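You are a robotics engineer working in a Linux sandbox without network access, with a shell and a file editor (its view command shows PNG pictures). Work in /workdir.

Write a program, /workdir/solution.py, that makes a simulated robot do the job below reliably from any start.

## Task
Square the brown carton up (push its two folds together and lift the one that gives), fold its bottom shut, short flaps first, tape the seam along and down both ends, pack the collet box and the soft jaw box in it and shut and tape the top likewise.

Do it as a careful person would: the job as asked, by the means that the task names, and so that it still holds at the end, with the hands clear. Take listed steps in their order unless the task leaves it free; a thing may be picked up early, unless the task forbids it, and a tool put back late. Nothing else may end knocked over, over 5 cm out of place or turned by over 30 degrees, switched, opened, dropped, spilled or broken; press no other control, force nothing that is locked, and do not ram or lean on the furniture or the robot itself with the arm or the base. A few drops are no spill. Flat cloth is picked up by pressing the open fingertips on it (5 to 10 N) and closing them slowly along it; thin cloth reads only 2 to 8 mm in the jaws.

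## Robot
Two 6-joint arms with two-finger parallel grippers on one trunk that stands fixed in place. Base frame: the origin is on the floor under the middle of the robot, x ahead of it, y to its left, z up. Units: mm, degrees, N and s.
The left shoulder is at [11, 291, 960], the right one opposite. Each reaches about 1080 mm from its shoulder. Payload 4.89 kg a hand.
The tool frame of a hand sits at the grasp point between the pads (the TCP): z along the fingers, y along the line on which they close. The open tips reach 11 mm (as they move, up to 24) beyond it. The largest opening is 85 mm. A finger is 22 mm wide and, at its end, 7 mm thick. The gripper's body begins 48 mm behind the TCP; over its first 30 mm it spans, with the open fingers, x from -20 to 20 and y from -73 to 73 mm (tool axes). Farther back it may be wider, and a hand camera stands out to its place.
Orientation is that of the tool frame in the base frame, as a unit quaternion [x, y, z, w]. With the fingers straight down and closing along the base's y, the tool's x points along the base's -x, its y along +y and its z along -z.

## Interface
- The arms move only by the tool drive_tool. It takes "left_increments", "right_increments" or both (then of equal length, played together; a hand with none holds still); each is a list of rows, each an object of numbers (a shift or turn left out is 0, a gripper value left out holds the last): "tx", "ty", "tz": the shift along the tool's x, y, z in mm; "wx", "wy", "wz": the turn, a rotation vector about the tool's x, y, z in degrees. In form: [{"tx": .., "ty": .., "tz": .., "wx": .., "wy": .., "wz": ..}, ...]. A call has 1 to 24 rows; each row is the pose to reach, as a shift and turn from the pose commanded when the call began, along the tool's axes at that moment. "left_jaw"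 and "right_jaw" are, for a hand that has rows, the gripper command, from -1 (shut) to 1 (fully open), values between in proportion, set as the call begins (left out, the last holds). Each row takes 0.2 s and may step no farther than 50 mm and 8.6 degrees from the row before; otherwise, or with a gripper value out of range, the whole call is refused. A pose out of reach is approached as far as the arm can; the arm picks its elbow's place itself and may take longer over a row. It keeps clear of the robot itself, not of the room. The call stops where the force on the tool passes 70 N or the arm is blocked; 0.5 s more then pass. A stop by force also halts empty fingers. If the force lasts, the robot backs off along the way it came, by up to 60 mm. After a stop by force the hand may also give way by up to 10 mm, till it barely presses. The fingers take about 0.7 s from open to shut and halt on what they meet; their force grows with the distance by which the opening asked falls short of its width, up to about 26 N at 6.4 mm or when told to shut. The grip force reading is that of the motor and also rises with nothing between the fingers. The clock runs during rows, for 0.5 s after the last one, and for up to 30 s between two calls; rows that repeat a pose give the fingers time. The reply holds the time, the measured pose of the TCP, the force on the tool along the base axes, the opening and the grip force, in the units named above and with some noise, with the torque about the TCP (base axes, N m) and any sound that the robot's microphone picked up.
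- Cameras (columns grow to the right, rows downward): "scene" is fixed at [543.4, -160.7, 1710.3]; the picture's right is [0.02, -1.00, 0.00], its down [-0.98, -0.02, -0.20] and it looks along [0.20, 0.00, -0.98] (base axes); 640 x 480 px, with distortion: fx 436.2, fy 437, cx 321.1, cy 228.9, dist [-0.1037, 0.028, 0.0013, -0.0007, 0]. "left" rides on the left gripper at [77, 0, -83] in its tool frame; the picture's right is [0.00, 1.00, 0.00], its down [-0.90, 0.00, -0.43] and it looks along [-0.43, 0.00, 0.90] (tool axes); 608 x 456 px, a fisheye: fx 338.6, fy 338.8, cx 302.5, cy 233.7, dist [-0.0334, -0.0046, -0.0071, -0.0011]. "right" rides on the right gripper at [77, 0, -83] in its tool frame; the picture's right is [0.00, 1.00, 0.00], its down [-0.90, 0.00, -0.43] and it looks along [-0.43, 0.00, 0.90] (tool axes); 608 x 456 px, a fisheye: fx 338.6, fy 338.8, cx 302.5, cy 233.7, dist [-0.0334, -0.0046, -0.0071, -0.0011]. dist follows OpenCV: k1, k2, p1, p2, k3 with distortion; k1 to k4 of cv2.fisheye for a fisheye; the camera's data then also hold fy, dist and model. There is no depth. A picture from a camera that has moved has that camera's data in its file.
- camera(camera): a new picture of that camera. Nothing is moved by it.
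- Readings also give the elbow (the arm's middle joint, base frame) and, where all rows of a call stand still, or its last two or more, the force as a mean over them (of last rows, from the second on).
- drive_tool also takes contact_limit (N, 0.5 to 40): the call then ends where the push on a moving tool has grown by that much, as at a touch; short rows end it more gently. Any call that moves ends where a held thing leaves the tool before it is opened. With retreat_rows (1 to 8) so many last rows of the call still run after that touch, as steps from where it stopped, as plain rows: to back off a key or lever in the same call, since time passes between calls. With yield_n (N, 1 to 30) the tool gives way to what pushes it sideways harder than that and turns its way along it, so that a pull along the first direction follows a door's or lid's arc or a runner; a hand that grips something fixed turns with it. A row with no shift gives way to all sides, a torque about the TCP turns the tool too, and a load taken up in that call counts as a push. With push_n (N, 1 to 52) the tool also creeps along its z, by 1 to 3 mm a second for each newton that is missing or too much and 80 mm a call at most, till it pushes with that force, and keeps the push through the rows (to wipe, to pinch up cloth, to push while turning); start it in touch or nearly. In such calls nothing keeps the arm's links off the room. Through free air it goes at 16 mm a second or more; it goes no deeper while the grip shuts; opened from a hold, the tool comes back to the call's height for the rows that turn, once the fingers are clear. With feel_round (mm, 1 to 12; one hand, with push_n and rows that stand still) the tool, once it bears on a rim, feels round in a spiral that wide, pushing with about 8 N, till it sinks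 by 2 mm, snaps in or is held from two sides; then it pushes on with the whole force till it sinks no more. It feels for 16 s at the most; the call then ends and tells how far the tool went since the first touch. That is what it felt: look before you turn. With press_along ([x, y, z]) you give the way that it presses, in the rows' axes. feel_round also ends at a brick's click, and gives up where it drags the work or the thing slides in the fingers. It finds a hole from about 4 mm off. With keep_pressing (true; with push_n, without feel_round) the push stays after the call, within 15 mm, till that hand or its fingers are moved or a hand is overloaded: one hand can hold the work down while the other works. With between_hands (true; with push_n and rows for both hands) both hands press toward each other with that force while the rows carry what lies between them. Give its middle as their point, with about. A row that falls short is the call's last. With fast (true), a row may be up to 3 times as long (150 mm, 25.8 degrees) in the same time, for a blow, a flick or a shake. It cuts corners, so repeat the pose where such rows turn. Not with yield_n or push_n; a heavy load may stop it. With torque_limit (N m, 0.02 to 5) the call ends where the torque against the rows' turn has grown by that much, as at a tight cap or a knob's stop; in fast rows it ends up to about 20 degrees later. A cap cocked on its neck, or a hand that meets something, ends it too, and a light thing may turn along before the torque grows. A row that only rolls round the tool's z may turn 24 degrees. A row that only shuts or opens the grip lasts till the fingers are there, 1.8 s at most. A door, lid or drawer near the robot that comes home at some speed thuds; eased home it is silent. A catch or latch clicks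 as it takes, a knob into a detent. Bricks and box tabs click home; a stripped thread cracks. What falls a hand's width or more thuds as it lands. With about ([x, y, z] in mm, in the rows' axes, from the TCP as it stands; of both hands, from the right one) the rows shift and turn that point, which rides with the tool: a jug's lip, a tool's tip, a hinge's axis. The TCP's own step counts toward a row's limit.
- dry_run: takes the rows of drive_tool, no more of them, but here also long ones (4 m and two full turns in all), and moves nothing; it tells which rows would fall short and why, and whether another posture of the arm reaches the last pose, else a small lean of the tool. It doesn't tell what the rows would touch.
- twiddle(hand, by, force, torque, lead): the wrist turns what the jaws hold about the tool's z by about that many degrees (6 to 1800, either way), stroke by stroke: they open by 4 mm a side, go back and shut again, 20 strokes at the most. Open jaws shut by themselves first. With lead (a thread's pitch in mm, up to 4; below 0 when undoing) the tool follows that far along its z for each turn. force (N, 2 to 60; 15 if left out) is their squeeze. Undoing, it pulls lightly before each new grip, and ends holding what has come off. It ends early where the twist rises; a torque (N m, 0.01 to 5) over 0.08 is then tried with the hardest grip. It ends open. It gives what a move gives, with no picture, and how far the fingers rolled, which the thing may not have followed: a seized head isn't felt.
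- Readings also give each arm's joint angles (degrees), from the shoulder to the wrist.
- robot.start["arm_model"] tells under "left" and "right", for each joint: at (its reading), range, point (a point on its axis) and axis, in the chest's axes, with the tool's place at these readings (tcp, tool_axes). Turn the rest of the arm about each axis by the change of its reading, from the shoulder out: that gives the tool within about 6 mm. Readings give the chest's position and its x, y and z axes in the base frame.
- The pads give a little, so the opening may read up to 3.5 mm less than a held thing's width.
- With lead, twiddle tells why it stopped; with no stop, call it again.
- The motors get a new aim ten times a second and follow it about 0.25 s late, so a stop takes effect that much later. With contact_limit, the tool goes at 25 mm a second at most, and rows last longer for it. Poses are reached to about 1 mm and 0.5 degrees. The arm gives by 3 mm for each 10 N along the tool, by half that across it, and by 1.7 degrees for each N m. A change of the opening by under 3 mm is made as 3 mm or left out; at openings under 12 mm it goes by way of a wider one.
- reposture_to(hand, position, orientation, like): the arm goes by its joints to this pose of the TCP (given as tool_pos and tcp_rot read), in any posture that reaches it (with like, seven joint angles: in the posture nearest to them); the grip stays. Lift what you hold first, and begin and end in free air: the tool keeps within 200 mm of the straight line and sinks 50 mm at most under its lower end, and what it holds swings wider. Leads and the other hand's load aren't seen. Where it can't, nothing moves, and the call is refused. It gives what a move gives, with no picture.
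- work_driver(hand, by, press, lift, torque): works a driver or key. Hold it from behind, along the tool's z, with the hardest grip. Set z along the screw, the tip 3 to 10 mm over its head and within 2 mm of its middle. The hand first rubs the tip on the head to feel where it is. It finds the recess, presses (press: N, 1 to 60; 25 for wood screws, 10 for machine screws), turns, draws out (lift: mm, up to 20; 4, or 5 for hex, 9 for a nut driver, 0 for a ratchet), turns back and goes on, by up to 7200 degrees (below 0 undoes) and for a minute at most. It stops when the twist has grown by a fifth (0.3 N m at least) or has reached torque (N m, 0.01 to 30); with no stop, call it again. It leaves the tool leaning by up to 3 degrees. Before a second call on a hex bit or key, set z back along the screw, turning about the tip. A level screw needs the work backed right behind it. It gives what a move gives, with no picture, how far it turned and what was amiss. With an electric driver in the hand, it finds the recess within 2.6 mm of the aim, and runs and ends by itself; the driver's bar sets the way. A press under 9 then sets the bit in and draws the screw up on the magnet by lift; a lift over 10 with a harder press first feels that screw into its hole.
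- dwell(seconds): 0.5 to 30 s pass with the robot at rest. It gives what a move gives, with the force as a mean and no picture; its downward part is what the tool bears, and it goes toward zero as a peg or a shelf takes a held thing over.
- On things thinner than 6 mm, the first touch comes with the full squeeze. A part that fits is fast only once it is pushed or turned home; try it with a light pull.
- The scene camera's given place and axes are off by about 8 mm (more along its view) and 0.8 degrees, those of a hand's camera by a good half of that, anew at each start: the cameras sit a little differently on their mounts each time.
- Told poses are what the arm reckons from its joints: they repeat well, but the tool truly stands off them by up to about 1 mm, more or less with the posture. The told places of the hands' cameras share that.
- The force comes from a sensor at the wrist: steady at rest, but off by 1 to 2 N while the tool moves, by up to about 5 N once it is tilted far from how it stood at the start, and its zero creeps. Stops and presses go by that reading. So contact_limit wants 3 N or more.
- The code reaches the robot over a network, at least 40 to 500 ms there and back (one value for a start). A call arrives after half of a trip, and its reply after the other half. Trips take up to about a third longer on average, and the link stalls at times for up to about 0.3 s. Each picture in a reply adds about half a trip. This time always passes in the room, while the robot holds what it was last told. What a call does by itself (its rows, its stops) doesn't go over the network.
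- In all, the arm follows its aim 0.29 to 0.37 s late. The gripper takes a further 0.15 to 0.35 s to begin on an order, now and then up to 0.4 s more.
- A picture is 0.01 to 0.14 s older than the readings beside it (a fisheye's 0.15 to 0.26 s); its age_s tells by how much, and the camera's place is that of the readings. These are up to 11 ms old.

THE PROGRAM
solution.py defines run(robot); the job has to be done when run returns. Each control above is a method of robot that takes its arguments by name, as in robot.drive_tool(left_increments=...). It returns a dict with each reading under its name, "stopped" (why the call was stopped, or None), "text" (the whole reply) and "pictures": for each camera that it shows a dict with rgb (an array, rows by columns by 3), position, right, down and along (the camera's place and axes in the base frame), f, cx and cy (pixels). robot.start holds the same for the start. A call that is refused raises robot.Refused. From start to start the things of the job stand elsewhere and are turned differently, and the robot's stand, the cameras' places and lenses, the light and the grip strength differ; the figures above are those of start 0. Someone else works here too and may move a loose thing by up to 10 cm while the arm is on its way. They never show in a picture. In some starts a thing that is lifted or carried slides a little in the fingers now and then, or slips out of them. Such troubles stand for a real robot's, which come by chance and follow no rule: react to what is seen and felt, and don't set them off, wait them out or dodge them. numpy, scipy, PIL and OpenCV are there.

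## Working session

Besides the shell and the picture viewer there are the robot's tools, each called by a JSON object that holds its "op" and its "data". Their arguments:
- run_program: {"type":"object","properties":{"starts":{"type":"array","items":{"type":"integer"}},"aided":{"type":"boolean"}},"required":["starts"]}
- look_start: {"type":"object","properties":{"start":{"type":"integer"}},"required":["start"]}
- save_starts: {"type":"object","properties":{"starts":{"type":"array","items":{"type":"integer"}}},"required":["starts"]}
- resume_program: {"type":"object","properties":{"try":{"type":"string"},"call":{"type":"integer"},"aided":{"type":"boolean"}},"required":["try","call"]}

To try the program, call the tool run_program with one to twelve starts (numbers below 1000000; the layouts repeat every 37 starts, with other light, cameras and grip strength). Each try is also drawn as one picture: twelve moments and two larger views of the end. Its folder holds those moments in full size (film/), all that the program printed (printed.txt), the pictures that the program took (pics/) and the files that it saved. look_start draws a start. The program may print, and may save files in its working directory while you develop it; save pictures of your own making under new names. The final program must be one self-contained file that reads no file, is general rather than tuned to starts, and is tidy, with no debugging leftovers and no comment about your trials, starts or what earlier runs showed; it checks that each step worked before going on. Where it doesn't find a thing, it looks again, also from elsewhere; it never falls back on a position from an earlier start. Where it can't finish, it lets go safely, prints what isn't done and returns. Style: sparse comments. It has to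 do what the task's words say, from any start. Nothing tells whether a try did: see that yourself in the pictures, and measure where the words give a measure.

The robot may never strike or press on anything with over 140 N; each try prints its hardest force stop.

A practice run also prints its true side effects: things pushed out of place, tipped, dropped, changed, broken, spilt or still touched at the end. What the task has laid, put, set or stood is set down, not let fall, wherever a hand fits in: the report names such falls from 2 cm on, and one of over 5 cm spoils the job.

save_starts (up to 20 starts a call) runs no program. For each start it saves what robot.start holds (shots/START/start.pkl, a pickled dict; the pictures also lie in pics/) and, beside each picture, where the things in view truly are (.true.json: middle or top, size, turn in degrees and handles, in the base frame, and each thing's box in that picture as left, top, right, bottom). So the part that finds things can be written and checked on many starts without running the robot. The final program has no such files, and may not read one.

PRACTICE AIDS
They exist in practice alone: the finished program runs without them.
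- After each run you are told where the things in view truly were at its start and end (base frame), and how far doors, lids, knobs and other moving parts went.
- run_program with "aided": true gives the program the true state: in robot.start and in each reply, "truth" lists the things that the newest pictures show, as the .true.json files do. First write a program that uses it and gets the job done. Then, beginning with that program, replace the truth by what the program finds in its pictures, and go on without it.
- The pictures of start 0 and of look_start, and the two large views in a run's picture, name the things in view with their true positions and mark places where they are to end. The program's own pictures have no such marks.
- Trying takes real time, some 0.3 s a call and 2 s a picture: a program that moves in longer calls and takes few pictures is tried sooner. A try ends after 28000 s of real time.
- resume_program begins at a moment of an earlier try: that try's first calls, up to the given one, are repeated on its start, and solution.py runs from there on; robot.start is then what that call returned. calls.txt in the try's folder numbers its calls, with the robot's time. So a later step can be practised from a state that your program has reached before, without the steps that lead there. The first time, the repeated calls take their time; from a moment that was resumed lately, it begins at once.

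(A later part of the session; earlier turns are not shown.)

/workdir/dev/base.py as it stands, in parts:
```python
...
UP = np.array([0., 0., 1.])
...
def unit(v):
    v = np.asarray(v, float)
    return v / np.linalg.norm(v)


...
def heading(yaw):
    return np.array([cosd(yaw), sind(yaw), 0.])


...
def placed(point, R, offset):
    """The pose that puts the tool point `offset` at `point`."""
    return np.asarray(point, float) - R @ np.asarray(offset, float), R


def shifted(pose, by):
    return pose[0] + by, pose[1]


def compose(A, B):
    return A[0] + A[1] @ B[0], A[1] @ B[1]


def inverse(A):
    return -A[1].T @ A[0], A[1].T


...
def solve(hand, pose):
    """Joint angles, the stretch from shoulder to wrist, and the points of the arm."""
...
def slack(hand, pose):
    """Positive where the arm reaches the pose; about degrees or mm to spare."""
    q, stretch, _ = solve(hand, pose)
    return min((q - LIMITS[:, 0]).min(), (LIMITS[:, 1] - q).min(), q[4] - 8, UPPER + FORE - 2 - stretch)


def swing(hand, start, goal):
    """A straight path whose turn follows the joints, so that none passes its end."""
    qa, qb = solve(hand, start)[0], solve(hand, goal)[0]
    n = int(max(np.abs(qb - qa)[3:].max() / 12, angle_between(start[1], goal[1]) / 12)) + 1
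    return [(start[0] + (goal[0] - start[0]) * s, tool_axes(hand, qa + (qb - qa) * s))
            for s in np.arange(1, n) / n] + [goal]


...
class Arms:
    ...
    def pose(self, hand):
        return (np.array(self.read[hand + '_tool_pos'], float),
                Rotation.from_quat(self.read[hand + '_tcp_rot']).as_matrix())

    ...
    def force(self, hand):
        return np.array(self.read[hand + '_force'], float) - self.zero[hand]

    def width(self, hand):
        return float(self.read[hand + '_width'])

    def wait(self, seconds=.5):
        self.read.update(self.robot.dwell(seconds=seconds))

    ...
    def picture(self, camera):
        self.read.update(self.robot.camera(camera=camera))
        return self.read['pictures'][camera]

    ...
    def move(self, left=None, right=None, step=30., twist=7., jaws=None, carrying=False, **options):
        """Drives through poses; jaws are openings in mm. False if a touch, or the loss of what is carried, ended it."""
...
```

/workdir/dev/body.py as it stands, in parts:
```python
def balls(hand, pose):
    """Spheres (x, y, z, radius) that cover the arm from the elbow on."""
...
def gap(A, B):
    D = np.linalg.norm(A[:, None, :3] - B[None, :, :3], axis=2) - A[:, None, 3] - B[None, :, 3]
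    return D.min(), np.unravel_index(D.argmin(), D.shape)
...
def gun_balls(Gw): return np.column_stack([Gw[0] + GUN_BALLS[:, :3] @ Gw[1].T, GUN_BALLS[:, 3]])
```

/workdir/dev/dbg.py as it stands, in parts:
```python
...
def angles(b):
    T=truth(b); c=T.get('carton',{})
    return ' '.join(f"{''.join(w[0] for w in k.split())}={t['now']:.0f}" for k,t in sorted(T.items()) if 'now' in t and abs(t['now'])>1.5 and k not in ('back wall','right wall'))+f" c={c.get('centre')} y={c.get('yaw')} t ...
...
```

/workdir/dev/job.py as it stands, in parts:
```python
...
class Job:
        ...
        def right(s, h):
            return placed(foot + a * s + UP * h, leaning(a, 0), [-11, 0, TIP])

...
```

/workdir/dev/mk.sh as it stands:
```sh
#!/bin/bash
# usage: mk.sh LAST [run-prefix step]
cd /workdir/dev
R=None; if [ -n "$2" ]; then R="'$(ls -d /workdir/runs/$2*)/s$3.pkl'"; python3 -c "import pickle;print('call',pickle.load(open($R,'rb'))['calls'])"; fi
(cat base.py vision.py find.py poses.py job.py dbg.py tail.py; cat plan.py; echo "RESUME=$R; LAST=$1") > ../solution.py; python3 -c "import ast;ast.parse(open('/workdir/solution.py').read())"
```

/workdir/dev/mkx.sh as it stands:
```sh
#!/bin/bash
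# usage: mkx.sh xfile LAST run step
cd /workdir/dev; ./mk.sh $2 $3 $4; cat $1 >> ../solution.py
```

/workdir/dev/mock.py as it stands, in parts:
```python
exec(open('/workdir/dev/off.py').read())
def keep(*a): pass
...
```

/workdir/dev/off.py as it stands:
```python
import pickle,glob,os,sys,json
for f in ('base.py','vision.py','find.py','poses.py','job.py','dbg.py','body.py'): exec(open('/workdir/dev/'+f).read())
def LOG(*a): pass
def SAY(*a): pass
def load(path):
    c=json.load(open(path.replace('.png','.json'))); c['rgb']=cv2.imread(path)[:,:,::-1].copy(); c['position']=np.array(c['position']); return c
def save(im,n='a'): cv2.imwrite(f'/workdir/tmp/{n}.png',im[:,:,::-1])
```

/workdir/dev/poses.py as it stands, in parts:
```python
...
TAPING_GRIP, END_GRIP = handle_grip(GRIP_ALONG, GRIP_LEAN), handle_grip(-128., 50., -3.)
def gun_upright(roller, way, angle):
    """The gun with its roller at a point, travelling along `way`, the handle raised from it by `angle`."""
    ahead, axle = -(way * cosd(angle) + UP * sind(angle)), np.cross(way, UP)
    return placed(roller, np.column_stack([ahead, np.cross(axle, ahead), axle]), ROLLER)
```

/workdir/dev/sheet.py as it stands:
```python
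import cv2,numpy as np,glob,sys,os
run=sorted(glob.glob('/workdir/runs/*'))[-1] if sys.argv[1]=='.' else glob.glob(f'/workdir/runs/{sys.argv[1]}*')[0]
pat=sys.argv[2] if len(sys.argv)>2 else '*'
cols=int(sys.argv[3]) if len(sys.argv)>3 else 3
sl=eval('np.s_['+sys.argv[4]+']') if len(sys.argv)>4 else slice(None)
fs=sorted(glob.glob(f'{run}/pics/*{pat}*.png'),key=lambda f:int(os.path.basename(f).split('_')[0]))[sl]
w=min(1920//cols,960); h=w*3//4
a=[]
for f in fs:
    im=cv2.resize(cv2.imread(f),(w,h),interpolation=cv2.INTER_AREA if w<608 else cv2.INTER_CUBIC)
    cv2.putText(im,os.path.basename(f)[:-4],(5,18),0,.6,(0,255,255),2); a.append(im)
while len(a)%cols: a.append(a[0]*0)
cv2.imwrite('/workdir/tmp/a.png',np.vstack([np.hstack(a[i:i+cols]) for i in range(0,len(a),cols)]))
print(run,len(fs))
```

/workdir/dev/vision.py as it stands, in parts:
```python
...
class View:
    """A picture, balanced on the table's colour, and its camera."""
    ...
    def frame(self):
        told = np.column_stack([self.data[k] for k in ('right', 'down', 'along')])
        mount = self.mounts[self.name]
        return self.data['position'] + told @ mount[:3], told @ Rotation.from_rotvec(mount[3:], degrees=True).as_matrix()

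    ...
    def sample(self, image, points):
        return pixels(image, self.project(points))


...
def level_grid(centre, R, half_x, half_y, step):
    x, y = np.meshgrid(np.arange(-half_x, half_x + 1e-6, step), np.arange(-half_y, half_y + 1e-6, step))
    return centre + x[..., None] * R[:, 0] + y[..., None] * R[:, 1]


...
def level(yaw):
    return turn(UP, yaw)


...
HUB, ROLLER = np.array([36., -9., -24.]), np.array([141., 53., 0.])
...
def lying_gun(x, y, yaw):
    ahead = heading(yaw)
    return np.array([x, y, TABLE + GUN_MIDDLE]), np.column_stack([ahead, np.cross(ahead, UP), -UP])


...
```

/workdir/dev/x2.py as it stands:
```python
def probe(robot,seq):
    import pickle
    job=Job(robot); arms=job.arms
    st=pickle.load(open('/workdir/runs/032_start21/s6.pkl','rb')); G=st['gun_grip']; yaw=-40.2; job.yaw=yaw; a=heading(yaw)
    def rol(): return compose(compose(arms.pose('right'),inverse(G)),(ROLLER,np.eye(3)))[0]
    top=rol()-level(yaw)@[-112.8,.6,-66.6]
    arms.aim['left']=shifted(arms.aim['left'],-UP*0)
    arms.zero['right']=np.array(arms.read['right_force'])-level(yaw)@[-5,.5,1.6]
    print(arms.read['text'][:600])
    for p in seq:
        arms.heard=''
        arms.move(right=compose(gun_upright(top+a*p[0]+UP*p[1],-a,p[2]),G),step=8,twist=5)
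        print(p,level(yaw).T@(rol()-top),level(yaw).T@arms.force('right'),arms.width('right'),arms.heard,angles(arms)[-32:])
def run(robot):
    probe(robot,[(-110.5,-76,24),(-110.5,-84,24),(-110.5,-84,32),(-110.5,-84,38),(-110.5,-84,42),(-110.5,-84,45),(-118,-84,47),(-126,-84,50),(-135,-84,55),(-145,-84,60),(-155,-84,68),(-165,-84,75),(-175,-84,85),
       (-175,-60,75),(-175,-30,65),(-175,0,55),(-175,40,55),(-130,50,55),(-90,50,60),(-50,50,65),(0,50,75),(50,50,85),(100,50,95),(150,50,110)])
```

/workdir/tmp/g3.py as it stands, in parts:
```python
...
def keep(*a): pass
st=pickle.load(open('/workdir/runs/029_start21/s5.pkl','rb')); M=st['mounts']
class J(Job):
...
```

{"op": "resume_program", "data": {"try": "032_start21", "call": 207, "aided": true}}

```text
start 21: the program ran to its end; ended at 481 s after 24 calls; force stops 0; side effects: spares carton back bottom is still touched; carton gun is still touched; picture: runs/033_start21/film.png
truly, at the start (base frame, mm): brown carton middle [736.0, -145.0, 742.0], turned -18.0 degrees; collet box middle [632.0, 62.0, 758.0], turned 97.0 degrees; brown carton inside top [723.0, -188.0, 813.0], turned -18.0 degrees; soft jaw box middle [789.0, 63.0, 760.0], turned 143.0 degrees; brown carton left top flap middle [733.0, -58.0, 748.0], turned to 0.0 degrees (shut 90.0, open 0.0); brown carton left bottom flap middle [683.0, -215.0, 748.0], turned to 0.0 degrees (shut 90.0, open 0.0); brown carton front top flap middle [763.0, -63.0, 742.0], turned to 0.0 degrees (shut 90.0, open 0.0); brown carton front bottom flap middle [710.0, -228.0, 742.0], turned to 0.0 degrees (shut 90.0, open 0.0); brown carton left wall middle [708.0, -136.0, 748.0], turned to 2.0 degrees (shut 90.0, open 0.0); leaflet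 middle [1026.0, 110.0, 873.0], turned -34.0 degrees; brown carton back bottom flap middle [843.0, -270.0, 751.0], turned to 0.0 degrees (shut 90.0, open 0.0); brown carton back top flap middle [896.0, -106.0, 751.0], turned to 0.0 degrees (shut 90.0, open 0.0); brown carton back wall middle [870.0, -188.0, 751.0], turned to 178.0 degrees (shut 90.0, open 0.0)
truly, at the end (base frame, mm): brown carton middle [640.0, -112.0, 861.0], turned -36.0 degrees; collet box middle [623.0, 247.0, 758.0], turned -135.0 degrees; brown carton inside top [682.0, -54.0, 906.0], turned -36.0 degrees; soft jaw box middle [740.0, 321.0, 760.0], turned -135.0 degrees; brown carton back bottom flap middle [708.0, -28.0, 912.0], turned to 90.3 degrees (shut 90.0, open 0.0); red tape gun middle [863.0, -213.0, 1079.0], turned 145.0 degrees; brown carton left bottom flap middle [630.0, -18.0, 908.0], turned to 91.0 degrees (shut 90.0, open 0.0); brown carton back wall middle [729.0, 1.0, 861.0], turned to 92.5 degrees (shut 90.0, open 0.0); brown carton front bottom flap middle [661.0, -83.0, 912.0], turned to 90.2 degrees (shut 90.0, open 0.0); brown carton left wall middle [602.0, 5.0, 861.0], turned to 87.5 degrees (shut 90.0, open 0.0); brown carton right bottom flap middle [739.0, -94.0, 908.0], turned to 90.0 degrees (shut 90.0, open 0.0); brown carton back top flap middle [729.0, 1.0, 775.0], turned to -0.1 degrees (shut 90.0, open 0.0); brown carton right wall middle [767.0, -116.0, 861.0], turned to 87.5 degrees (shut 90.0, open 0.0); brown carton left top flap middle [602.0, 4.0, 779.0], turned to 0.0 degrees (shut 90.0, open 0.0); brown carton front top flap middle [640.0, -112.0, 775.0], turned to 0.8 degrees (shut 90.0, open 0.0); brown carton right top flap middle [767.0, -116.0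, 779.0], turned to -0.0 degrees (shut 90.0, open 0.0)
truly, parts that move: brown carton left top flap turns from 90 (shut) to 0 (open) degrees: 0 at the start, 0 to 0 on the way, 0 at the end; brown carton left bottom flap turns from 90 (shut) to 0 (open) degrees: 0 at the start, 0 to 91.1 on the way, 91 at the end; brown carton front top flap turns from 90 (shut) to 0 (open) degrees: 0 at the start, -0.2 to 1.3 on the way, 0.8 at the end; brown carton front bottom flap turns from 90 (shut) to 0 (open) degrees: 0 at the start, 0 to 90.4 on the way, 90.2 at the end; brown carton left wall turns from 90 (shut) to 0 (open) degrees: 2 at the start, 2 to 87.5 on the way, 87.5 at the end; brown carton back bottom flap turns from 90 (shut) to 0 (open) degrees: 0 at the start, 0 to 90.4 on the way, 90.3 at the end; brown carton back top flap turns from 90 (shut) to 0 (open) degrees: 0 at the start, -0.6 to 1.3 on the way, -0.1 at the end; brown carton back wall turns from 90 (shut) to 0 (open) degrees: 178 at the start, 92.5 to 178 on the way, 92.5 at the end
force: [-8.3, 3.2, 0.7]
right_wrist_torque: [0.18, 0.59, -0.22]
right_width: 22.1
right_gripper_force: 27.3
right_joint angles: [49.0, 44.4, 0.0, 114.2, 237.4, 112.4, -63.6]
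right_elbow: [249.9, -191.0, 1264.1]

(-110.5, -76, 24) [-112.3    0.9  -76.4] [-7.5  0.1  2.1] 22.1   90 c=[634, -108, 861] y=-38 t=90
(-110.5, -84, 24) [-112.1    0.8  -85.2] [-7.9  0.   2.6] 22.1   90 c=[634, -108, 861] y=-38 t=90
(-110.5, -84, 32) [-111.8    0.3  -85.5] [-5.6  0.1  1. ] 22.4   90 c=[635, -109, 861] y=-38 t=90
(-110.5, -84, 38) [-111.8    0.5  -85.8] [-4.2  0.   0. ] 22.4   90 c=[635, -109, 861] y=-38 t=90
(-110.5, -84, 42) [-111.6    0.5  -85.7] [-4.   1.1 -0.4] 22.4   90 c=[635, -109, 861] y=-38 t=90
(-110.5, -84, 45) [-113.3    0.5  -83.7] [-10.4  -1.    2.8] 22.4   90 c=[636, -109, 861] y=-37 t=90
(-118, -84, 47) [-116.1   -0.1  -83.4] [-2.7  0.3  0.6] 22.4   90 c=[636, -109, 861] y=-37 t=90
(-126, -84, 50) [-123.2   -1.   -84. ] [ 0.4  0.3 -0.4] 22.4   90 c=[636, -109, 862] y=-37 t=90
(-135, -84, 55) [-132.2    0.2  -83.8] [ 0.3  0.9 -0.3] 22.1   90 c=[636, -109, 862] y=-37 t=90
(-145, -84, 60) [-142.6   -0.2  -84.4] [ 0.1  0.6 -0.3] 22.1   90 c=[636, -109, 862] y=-37 t=90
(-155, -84, 68) [-153.3   -0.1  -83.1] [-1.7  0.7  2.1] 22.1   90 c=[636, -109, 861] y=-37 t=90
(-165, -84, 75) [-166.8    0.5  -81.1] [-9.  -0.2  8.1] 22.1   90 c=[636, -109, 861] y=-37 t=90
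(-175, -84, 85) [-177.9    3.3  -72.3] [-17.2   1.2  27.3] 22.1   90 c=[639, -113, 861] y=-36 t=90
(-175, -60, 75) [-173.2   -0.3  -60.2] [0.5 0.4 0.1] 22.1   90 c=[640, -112, 862] y=-36 t=90
(-175, -30, 65) [-174.2   -0.2  -30.6] [1.  0.4 0. ] 22.1   90 c=[640, -112, 861] y=-36 t=90
(-175, 0, 55) [-174.3   -0.    -1. ] [0.9 0.4 0.2] 22.1   90 c=[640, -112, 861] y=-36 t=90
  MSG t 462.6 heard snap
(-175, 40, 55) [-174.6    0.4   39.6] [ 0.2  0.4 -0.3] 22.1  snap 90 c=[640, -112, 861] y=-36 t=90
(-130, 50, 55) [-129.2   -0.3   49.9] [-0.2  0.4 -0.5] 22.1   90 c=[640, -112, 861] y=-36 t=90
(-90, 50, 60) [-88.   -0.3  50.4] [-0.2  0.7 -0.3] 22.1   90 c=[640, -112, 861] y=-36 t=90
(-50, 50, 65) [-48.4   0.5  50.4] [0.3 0.1 0.4] 22.1   90 c=[640, -112, 861] y=-36 t=90
(0, 50, 75) [ 2.3  0.3 51.3] [0.  0.4 0.5] 22.1   90 c=[640, -112, 861] y=-36 t=90
(50, 50, 85) [51.8 -0.7 51. ] [0.4 0.5 0.3] 22.1   90 c=[640, -112, 861] y=-36 t=90
(100, 50, 95) [101.6  -1.   51.6] [0.5 0.2 0.8] 22.1   90 c=[640, -112, 861] y=-36 t=90
(150, 50, 110) [150.8  -1.2  51.7] [ 0.7 -0.5  1.5] 22.1   90 c=[640, -112, 861] y=-36 t=90
```

```bash
cd /workdir; ls runs/032_start21/pics | head -20; cat > tmp/g4.py <<'E'
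exec(open('/workdir/dev/off.py').read())
st=pickle.load(open('/workdir/runs/029_start21/s5.pkl','rb')); M=st['mounts']
fs=sorted(glob.glob('/workdir/runs/032_start21/pics/*right.png'))[1:3]; print(fs)
ims=[]
for f,g in zip(fs,((1116.5,-391.8,53.9),(1067.4,-392.7,29.4))):
    v=View('right',load(f),M); G=lying_gun(*g)
    for z in (-24,):
        grid=level_grid(G[0]+G[1]@[70,10,z],G[1],110,85,.25)
        im=np.clip(v.sample(v.rgb,grid)*255,0,255).astype(np.uint8).copy()
        for x in range(-40,181,20): cv2.putText(im,str(x),(int((x+40)*4),12),0,.4,(255,255,0)); cv2.line(im,(int((x+40)*4),0),(int((x+40)*4),20),(255,255,0))
        for y in range(-60,96,20): cv2.putText(im,str(y),(2,int((y+75)*4)),0,.4,(255,255,0)); cv2.line(im,(0,int((y+75)*4)),(20,int((y+75)*4)),(255,255,0))
        cv2.circle(im,(int((141+40)*4),int((53+75)*4)),48,(0,255,0)); ims.append(im)
save(np.hstack(ims))
E
python3 tmp/g4.py
```

```text
188_right.json
188_right.png
191_right.json
191_right.png
204_right.json
204_right.png
213_right.json
213_right.png
216_left.json
216_left.png
270_left.json
270_left.png
271_right.json
271_right.png
283_left.json
283_left.png
284_right.json
284_right.png
297_left.json
297_left.png
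['/workdir/runs/032_start21/pics/191_right.png', '/workdir/runs/032_start21/pics/204_right.png']
```

View /workdir/tmp/a.png

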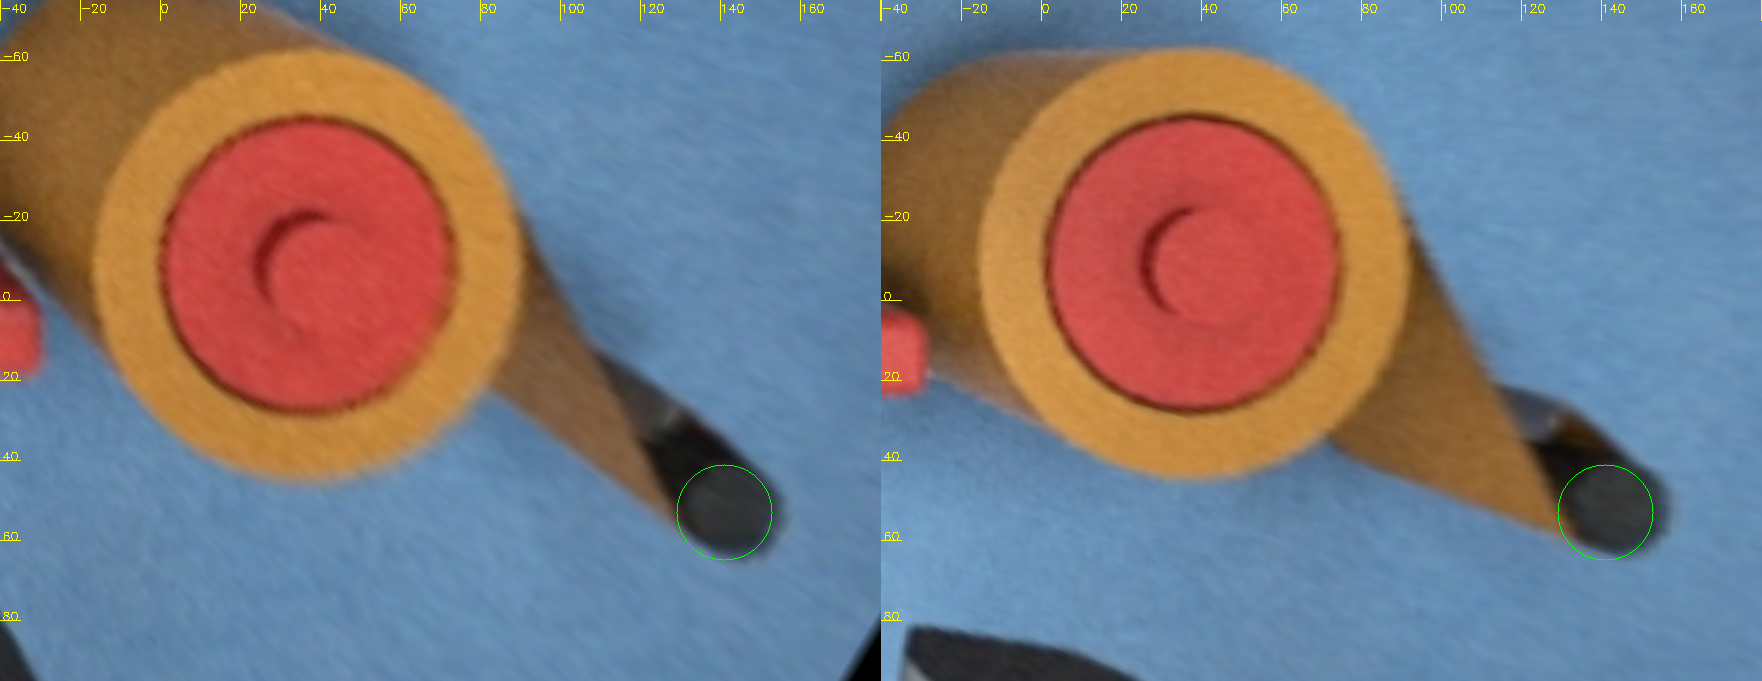

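```bash
cd /workdir; cat > tmp/g5.py <<'E'
exec(open('/workdir/dev/off.py').read())
M={c:np.zeros(6) for c in ('scene','left','right')}
ims=[]
for f in sorted(glob.glob('/workdir/runs/026_start*/k*_gun.pkl')):
    d=pickle.load(open(f,'rb')); t=[x for x in d['truth'] if 'gun' in x['name']]
    if not t: continue
    t=t[0]; v=View('right',d['pic'],M); G=lying_gun(*t['centre'][:2],t['yaw'])
    grid=level_grid(G[0]+G[1]@[120,35,-24],G[1],55,45,.25)
    im=np.clip(v.sample(v.rgb,grid)**.7*255,0,255).astype(np.uint8).copy()
    e=compose(inverse(G),(v.frame()[0],np.eye(3)))[0]; cv2.putText(im,str(e.round()),(5,20),0,.6,(255,255,0),2)
    cv2.circle(im,(int((141-65)*4),int((53+10)*4)),48,(0,255,0)); ims.append(im)
while len(ims)%4: ims.append(ims[0]*0)
save(np.vstack([np.hstack(ims[i:i+4]) for i in range(0,len(ims),4)]))
E
python3 tmp/g5.py
```

```text
Traceback (most recent call last):
  File "/workdir/tmp/g5.py", line 13, in <module>
    save(np.vstack([np.hstack(ims[i:i+4]) for i in range(0,len(ims),4)]))
         ~~~~~~~~~^^^^^^^^^^^^^^^^^^^^^^^^^^^^^^^^^^^^^^^^^^^^^^^^^^^^^^
ValueError: need at least one array to concatenate
```

View /workdir/tmp/a.png

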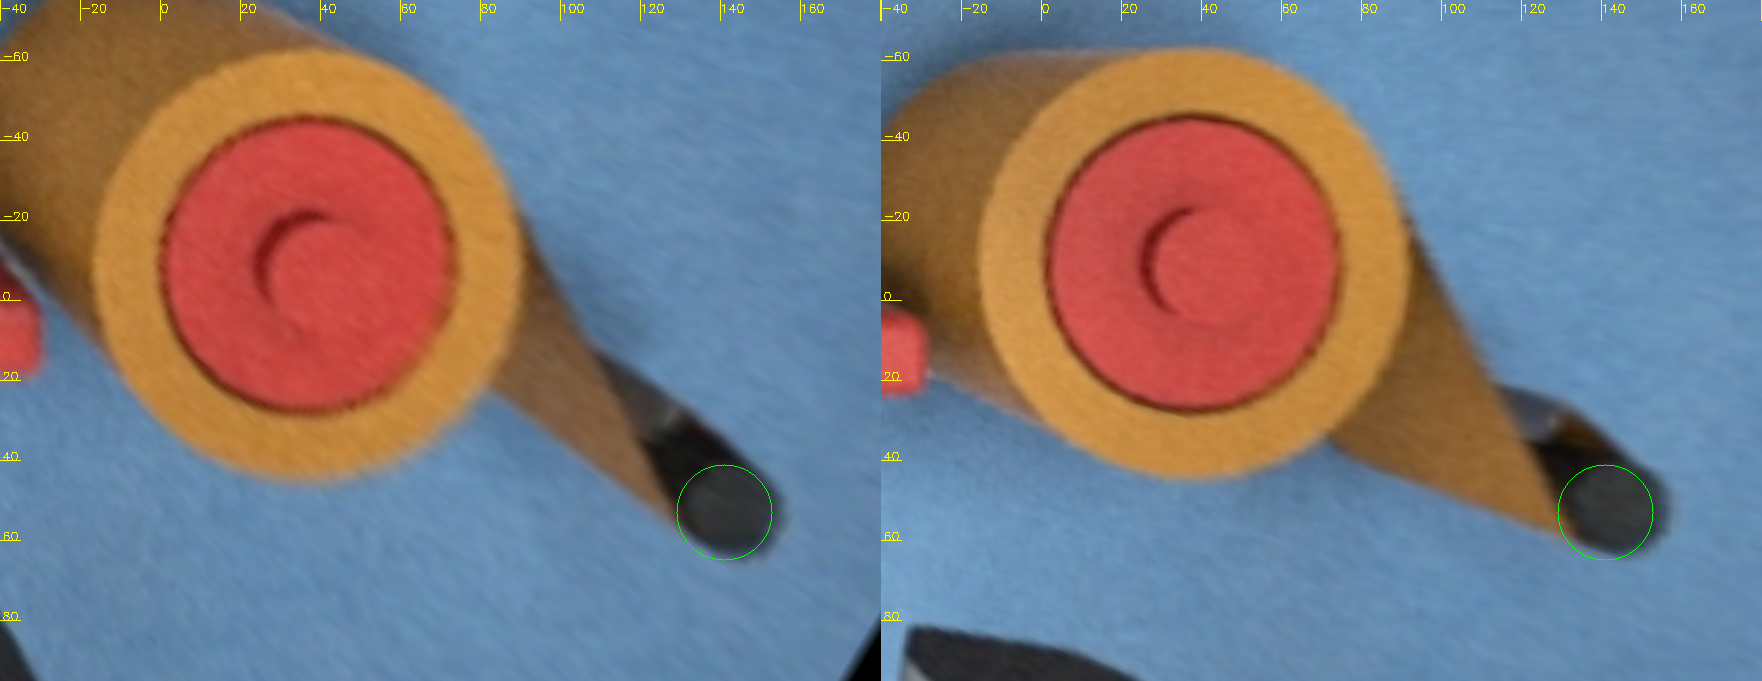

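```bash
cd /workdir; for r in 009 010 011 012 018 026_start13; do echo $r $(ls runs/$r*/pics/*.png | xargs -n1 basename | tr '\n' ' '); done; ls runs/026_start13; python3 dev/sheet.py 010 '*' 3 0:6
```

```text
009 000_left.png 000_right.png 000_scene.png 002_scene.png
010 000_left.png 000_right.png 000_scene.png 002_scene.png 023_scene.png 027_scene.png
011 016_left.png 017_right.png
012 022_scene.png 026_scene.png
018 099_left.png 106_right.png 112_right.png 117_scene.png 118_right.png 119_left.png
026_start13 000_left.png 000_right.png 000_scene.png 002_scene.png 006_left.png 010_left.png 014_left.png 018_left.png 021_left.png 026_right.png 030_right.png 034_right.png
calls.txt
film
film.png
k000_scene.pkl
k001_cal_left.pkl
k002_cal_left.pkl
k003_cal_left.pkl
k004_box.pkl
k005_box.pkl
k006_cal_right.pkl
k007_cal_right.pkl
k008_cal_right.pkl
pics
printed.txt
solution.py
/workdir/runs/010_start20 6
```

View /workdir/tmp/a.png

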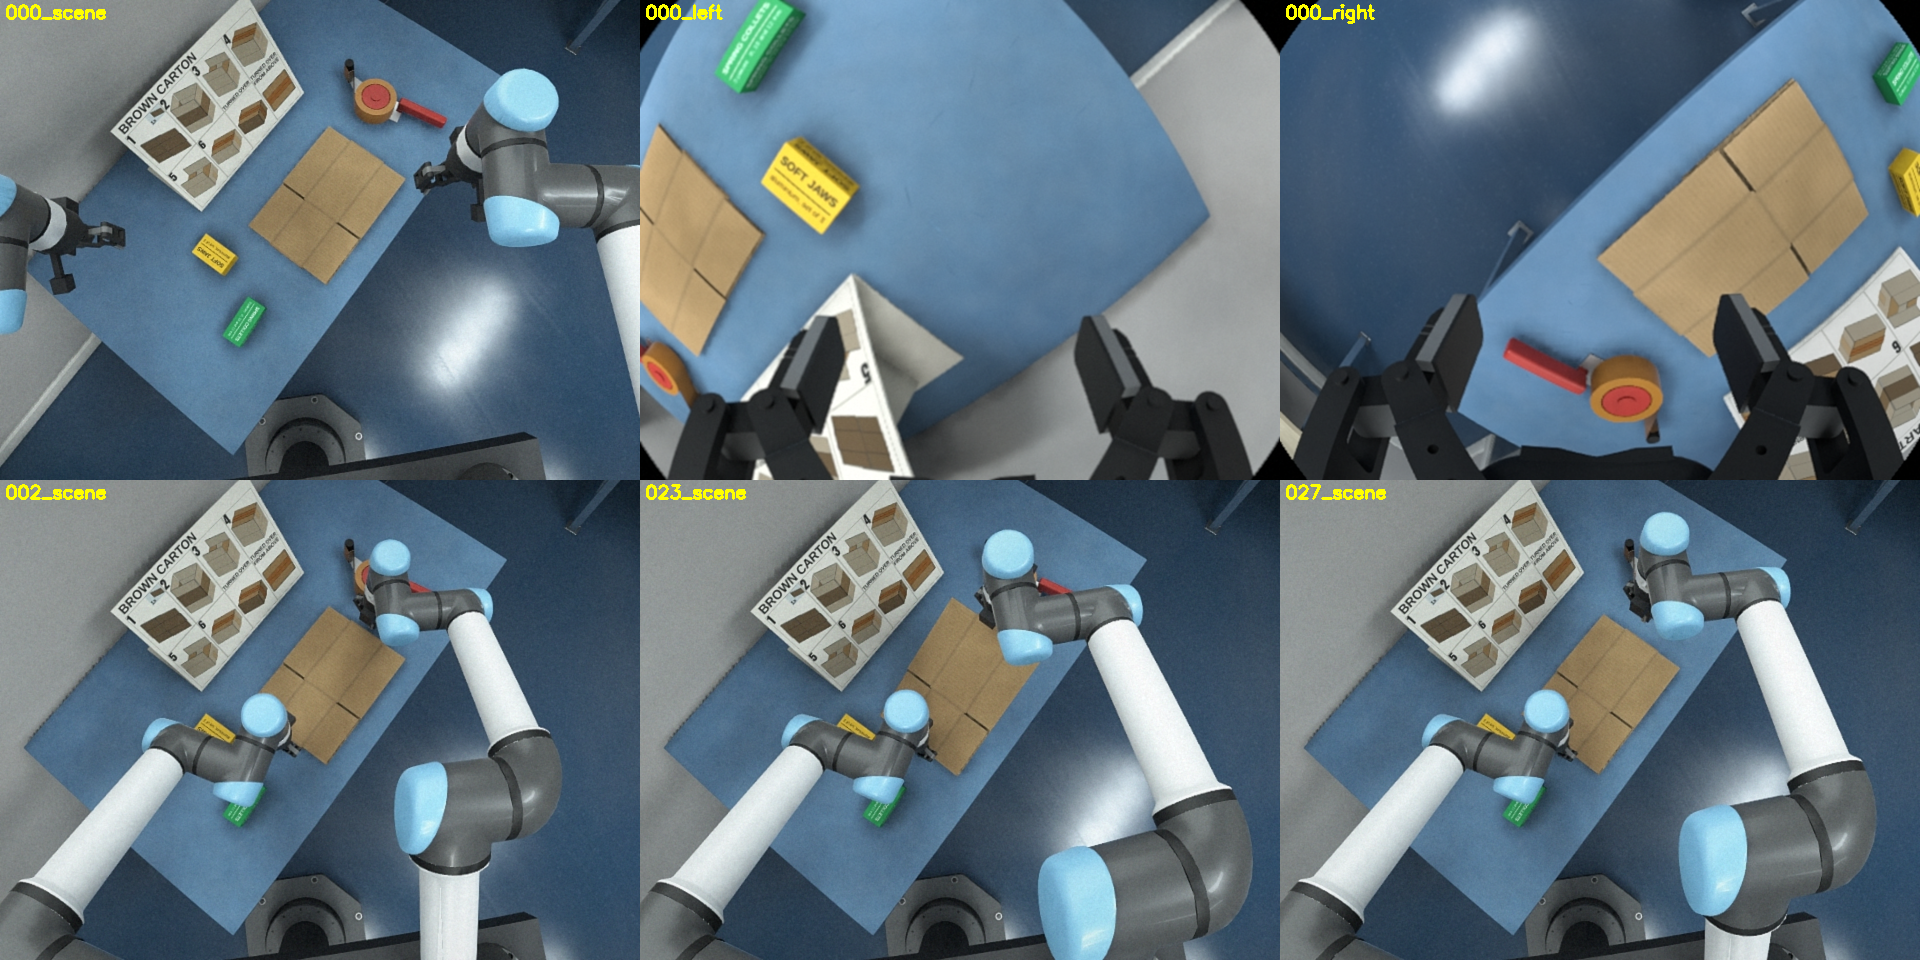

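```bash
cd /workdir/dev; cat > x3.py <<'E'
def looking(eye,at,right):
    d=unit(np.asarray(at,float)-eye); r=unit(right-d*(right@d)); dn=np.cross(d,r)
    M=np.column_stack([[0,1,0],[-.903,0,-.43],[-.43,0,.903]]); M[:,1]=unit(M[:,1]); M[:,2]=unit(M[:,2])
    return placed(eye,np.column_stack([r,dn,d])@M.T,[77,0,-83])
def run(robot):
    import pickle
    job=Job(robot); arms=job.arms
    st=pickle.load(open('/workdir/runs/032_start21/s6.pkl','rb')); G=st['gun_grip']; yaw=-40.2; job.yaw=yaw; a=heading(yaw); v=heading(yaw+90)
    def rol(): return compose(compose(arms.pose('right'),inverse(G)),(ROLLER,np.eye(3)))[0]
    top=rol()-level(yaw)@[-112.8,.6,-66.6]
    def go(p):
        arms.heard=''
        arms.move(right=compose(gun_upright(top+a*p[0]+UP*p[1],-a,p[2]),G),step=8,twist=5)
        print(p,level(yaw).T@(rol()-top),level(yaw).T@arms.force('right'),arms.width('right'),arms.heard,angles(arms)[-32:])
    go((-114,-68,24))
    at=top-a*125-UP*55
    L=looking(at+v*150+UP*45-a*15,at,a)
    print(slack('left',L))
    s=shifted(arms.aim['left'],UP*40+v*50)
    arms.move(left=[s]+swing('left',s,shifted(L,UP*40))+[L],jaws={'left':85},step=15)
    for p in [(-114,-68,24),(-114,-68,40),(-113,-68,47),(-113,-68,52),(-113,-75,50),(-130,-75,55)]:
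        go(p); arms.wait(); keep(arms,'side',arms.picture('left'))
E
cat > ../tmp/t.py <<'E'
exec(open('/workdir/dev/off.py').read()); exec(open('/workdir/dev/x3.py').read())
yaw=-40.2;a=heading(yaw);v=heading(yaw+90); top=np.array([679,-53.5,913.5]); at=top-a*125-UP*55
for r in (a,-a,UP,-UP):
  for dv,dz in ((150,45),(150,80),(130,110)):
    L=looking(at+v*dv+UP*dz-a*15,at,r); B=balls('left',L)
    R=compose(gun_upright(top-a*113-UP*68,-a,40),TAPING_GRIP)
    print(r,dv,dz,round(slack('left',L)),gap(B,balls('right',R))[0].round(),gap(B,gun_balls(compose(R,inverse(TAPING_GRIP))))[0].round(),(B[:,2]-B[:,3]).min().round(),level(yaw).T@(L[0]-top),level(yaw).T@(solve('left',L)[2][5]-top))
E
python3 ../tmp/t.py
```

```text
[ 0.8 -0.6  0. ] 150 45 40 78.0 -1.0 885.0 [-129.7   37.3   -8.5] [-150.5  215.7  153.7]
[ 0.8 -0.6  0. ] 150 80 49 66.0 -6.0 902.0 [-130.5   39.1    4.2] [-149.7  182.2  198.4]
[ 0.8 -0.6  0. ] 130 110 58 46.0 -24.0 902.0 [-130.5   26.    11.3] [-149.7  124.9  231.3]
[-0.8  0.6 -0. ] 150 45 27 104.0 39.0 750.0 [-129.7   56.7  -73.3] [-150.5  294.9 -110.5]
[-0.8  0.6 -0. ] 150 80 27 135.0 42.0 787.0 [-130.5   71.   -55.5] [-149.7  312.   -44.9]
[-0.8  0.6 -0. ] 130 110 29 138.0 36.0 825.0 [-130.5   69.7  -40.3] [-149.7  303.1   20.8]
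[0. 0. 1.] 150 45 11 81.0 21.0 824.0 [-163.4   43.6  -40.9] [-287.7  241.6   21.6]
[0. 0. 1.] 150 80 18 68.0 15.0 852.0 [-164.2   51.7  -25.6] [-286.9  233.4   76.8]
[0. 0. 1.] 130 110 17 47.0 -5.0 876.0 [-164.1   44.   -14.5] [-286.7  198.2  126.1]
[-0. -0. -1.] 150 45 31 52.0 7.0 824.0 [-96.   50.4 -40.9] [-13.3 269.   21.6]
[-0. -0. -1.] 150 80 37 77.0 31.0 852.0 [-96.8  58.4 -25.6] [-12.5 260.8  76.8]
[-0. -0. -1.] 130 110 45 108.0 24.0 876.0 [-96.9  51.7 -14.5] [-12.7 229.8 126.1]
```

```bash
cd /workdir/dev; sed -i "s/L=looking(at+v\*150+UP\*45-a\*15,at,a)/L=looking(at+v*170+UP*70-a*15,at,UP)/; s/jaws={'left':85},step=15/jaws={'left':0},step=15/; s/s=shifted(arms.aim\['left'\],UP\*40+v\*50)/s=shifted(arms.aim['left'],UP*40+v*50)/; s/shifted(L,UP\*40))+\[L\]/shifted(L,UP*60+v*40))+[shifted(L,v*40),L]/" x3.py; ./mkx.sh x3.py 7 032 6
```

```text
call 228
```

{"op": "resume_program", "data": {"try": "032_start21", "call": 207, "aided": true}}

```text
start 21: the program ran to its end; ended at 470 s after 22 calls; force stops 0; side effects: carton gun is still touched; picture: runs/034_start21/film.png
truly, at the start (base frame, mm): brown carton middle [736.0, -145.0, 742.0], turned -18.0 degrees; collet box middle [632.0, 62.0, 758.0], turned 97.0 degrees; brown carton inside top [723.0, -188.0, 813.0], turned -18.0 degrees; soft jaw box middle [789.0, 63.0, 760.0], turned 143.0 degrees; brown carton left top flap middle [733.0, -58.0, 748.0], turned to 0.0 degrees (shut 90.0, open 0.0); brown carton left bottom flap middle [683.0, -215.0, 748.0], turned to 0.0 degrees (shut 90.0, open 0.0); brown carton front top flap middle [763.0, -63.0, 742.0], turned to 0.0 degrees (shut 90.0, open 0.0); brown carton front bottom flap middle [710.0, -228.0, 742.0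], turned to 0.0 degrees (shut 90.0, open 0.0); brown carton left wall middle [708.0, -136.0, 748.0], turned to 2.0 degrees (shut 90.0, open 0.0); leaflet middle [1026.0, 110.0, 873.0], turned -34.0 degrees; brown carton back bottom flap middle [843.0, -270.0, 751.0], turned to 0.0 degrees (shut 90.0, open 0.0); brown carton back top flap middle [896.0, -106.0, 751.0], turned to 0.0 degrees (shut 90.0, open 0.0); brown carton back wall middle [870.0, -188.0, 751.0], turned to 178.0 degrees (shut 90.0, open 0.0)
truly, at the end (base frame, mm): brown carton middle [648.0, -110.0, 861.0], turned -35.0 degrees; collet box middle [623.0, 247.0, 758.0], turned -135.0 degrees; brown carton inside top [690.0, -52.0, 906.0], turned -35.0 degrees; soft jaw box middle [740.0, 321.0, 760.0], turned -135.0 degrees; red tape gun middle [550.0, 56.0, 981.0], turned -41.0 degrees; brown carton left wall middle [609.0, 6.0, 861.0], turned to 87.4 degrees (shut 90.0, open 0.0); brown carton left bottom flap middle [637.0, -16.0, 908.0], turned to 90.9 degrees (shut 90.0, open 0.0); brown carton left top flap middle [609.0, 6.0, 779.0], turned to 0.0 degrees (shut 90.0, open 0.0); brown carton back wall middle [736.0, 3.0, 861.0], turned to 92.6 degrees (shut 90.0, open 0.0); brown carton back bottom flap middle [716.0, -26.0, 912.0], turned to 90.3 degrees (shut 90.0, open 0.0); brown carton front bottom flap middle [669.0, -81.0, 912.0], turned to 90.3 degrees (shut 90.0, open 0.0); brown carton back top flap middle [736.0, 3.0, 775.0], turned to 1.4 degrees (shut 90.0, open 0.0); brown carton front top flap middle [648.0, -110.0, 775.0], turned to 0.4 degrees (shut 90.0, open 0.0); brown carton right bottom flap middle [747.0, -91.0, 908.0], turned to 90.0 degrees (shut 90.0, open 0.0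); brown carton right wall middle [775.0, -112.0, 861.0], turned to 87.4 degrees (shut 90.0, open 0.0); brown carton right top flap middle [775.0, -113.0, 779.0], turned to -0.0 degrees (shut 90.0, open 0.0)
truly, parts that move: brown carton left top flap turns from 90 (shut) to 0 (open) degrees: 0 at the start, 0 to 0 on the way, 0 at the end; brown carton left bottom flap turns from 90 (shut) to 0 (open) degrees: 0 at the start, 0 to 91.1 on the way, 90.9 at the end; brown carton front top flap turns from 90 (shut) to 0 (open) degrees: 0 at the start, 0 to 0.4 on the way, 0.4 at the end; brown carton front bottom flap turns from 90 (shut) to 0 (open) degrees: 0 at the start, 0 to 90.3 on the way, 90.3 at the end; brown carton left wall turns from 90 (shut) to 0 (open) degrees: 2 at the start, 2 to 87.4 on the way, 87.4 at the end; brown carton back bottom flap turns from 90 (shut) to 0 (open) degrees: 0 at the start, 0 to 90.3 on the way, 90.3 at the end; brown carton back top flap turns from 90 (shut) to 0 (open) degrees: 0 at the start, 0 to 1.6 on the way, 1.4 at the end; brown carton back wall turns from 90 (shut) to 0 (open) degrees: 178 at the start, 92.6 to 178 on the way, 92.6 at the end
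(-114, -68, 24) [-112.6    0.8  -68. ] [-5.3 -3.  -0.5] 22.1   90 c=[634, -108, 861] y=-38 t=90
15.548501285718391
(-114, -68, 24) [-111.8    0.4  -68.3] [-3.7 -3.4 -1.1] 22.1   90 c=[644, -106, 861] y=-35 t=90
(-114, -68, 40) [-111.3   -0.9  -67.9] [-3.6 -2.4 -1.6] 22.1   90 c=[645, -107, 861] y=-35 t=90
(-113, -68, 47) [-110.3    0.   -67.9] [-3.4 -2.9 -1. ] 22.1   90 c=[645, -107, 861] y=-35 t=90
(-113, -68, 52) [-109.7   -0.2  -68.1] [-3.8 -3.2 -0.8] 22.1   90 c=[648, -110, 861] y=-35 t=90
(-113, -75, 50) [-111.4    0.6  -74.9] [-3.3 -2.9 -0.6] 22.1   90 c=[648, -110, 861] y=-35 t=90
(-130, -75, 55) [-127.4   -0.4  -75.4] [-2.7 -2.9 -1.4] 22.1   90 c=[648, -110, 861] y=-35 t=90
```

```bash
cd /workdir; python3 dev/sheet.py 034 '*' 3
```

```text
/workdir/runs/034_start21 6
```

View /workdir/tmp/a.png

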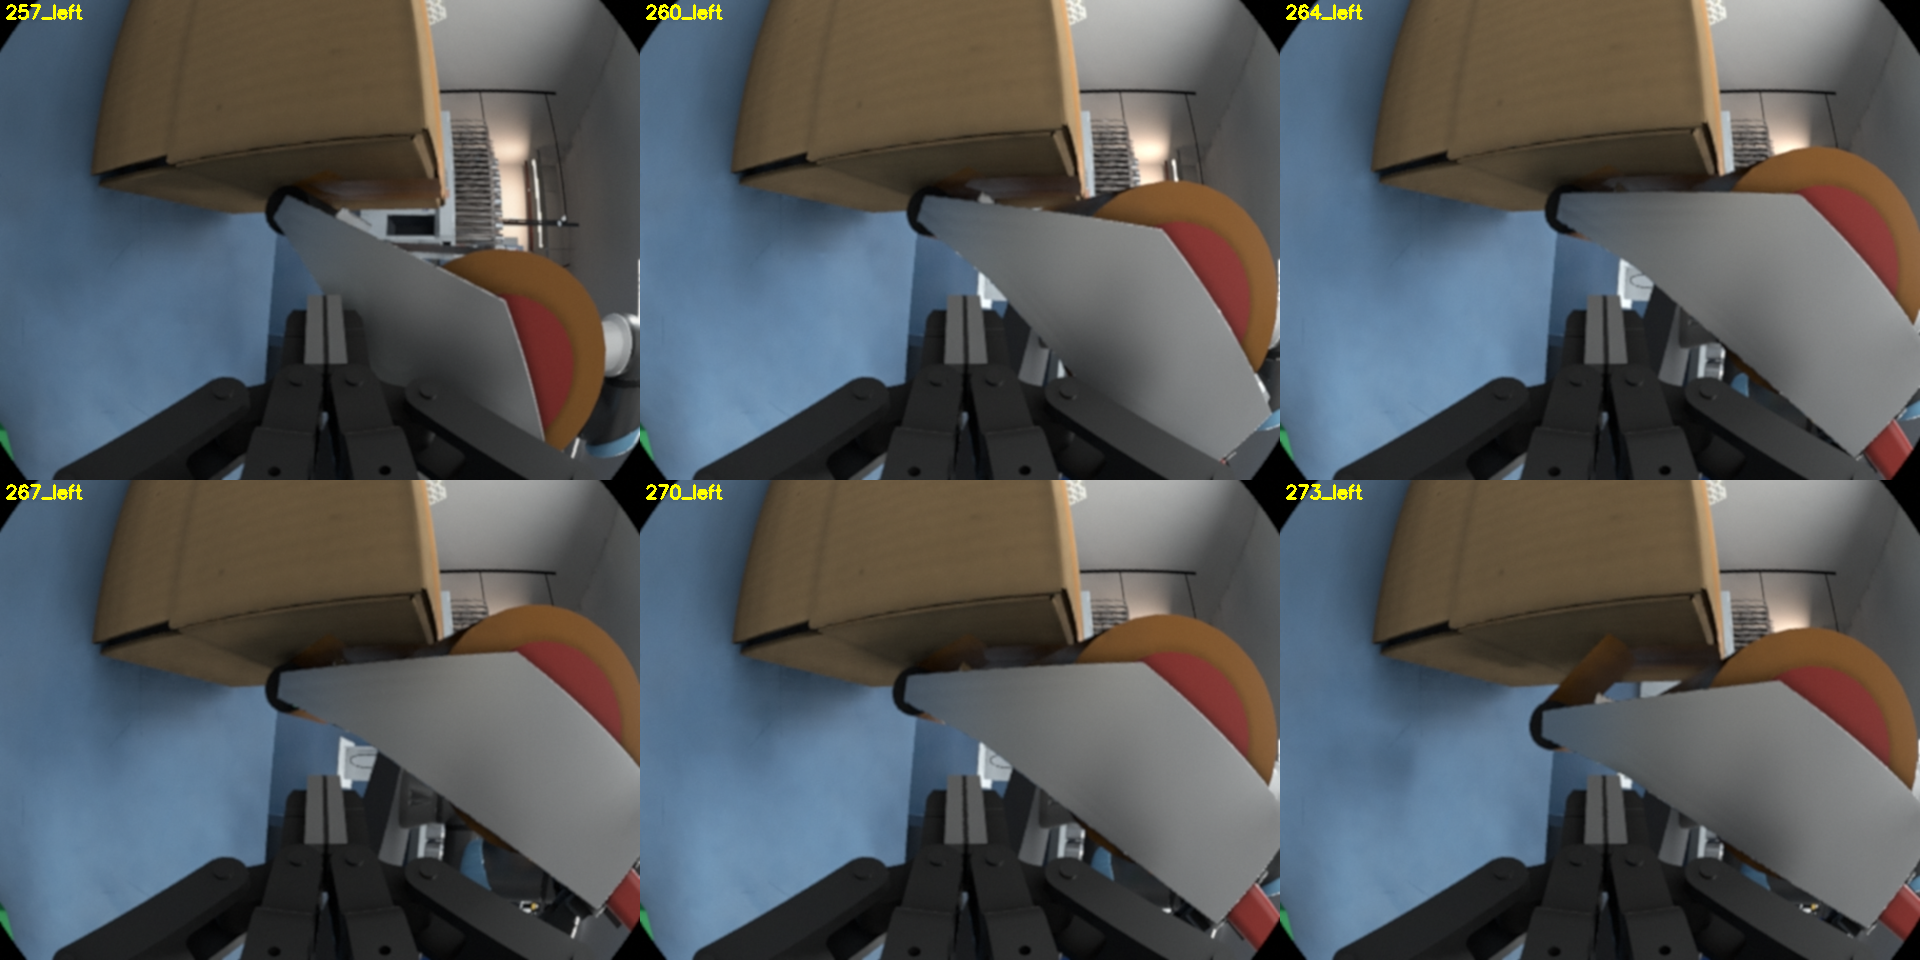

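```bash
cd /workdir/dev
python3 - <<'E'
s=open('x2.py').read()
s=s[:s.index('def run(')]+'''def run(robot):
    probe(robot,[(-112,-76,30),(-112,-76,40),(-112,-76,44),(-112,-76,46),(-112,-76,48),(-112,-76,50),(-112,-76,52),(-112,-76,54),(-112,-73,54),(-112,-73,56),(-112,-78,50),(-112,-81,48),(-125,-76,50)])
'''
open('x2.py','w').write(s.replace("print(arms.read['text'][:600])",""))
E
./mkx.sh x2.py 7 032 6
```

```text
call 228
```

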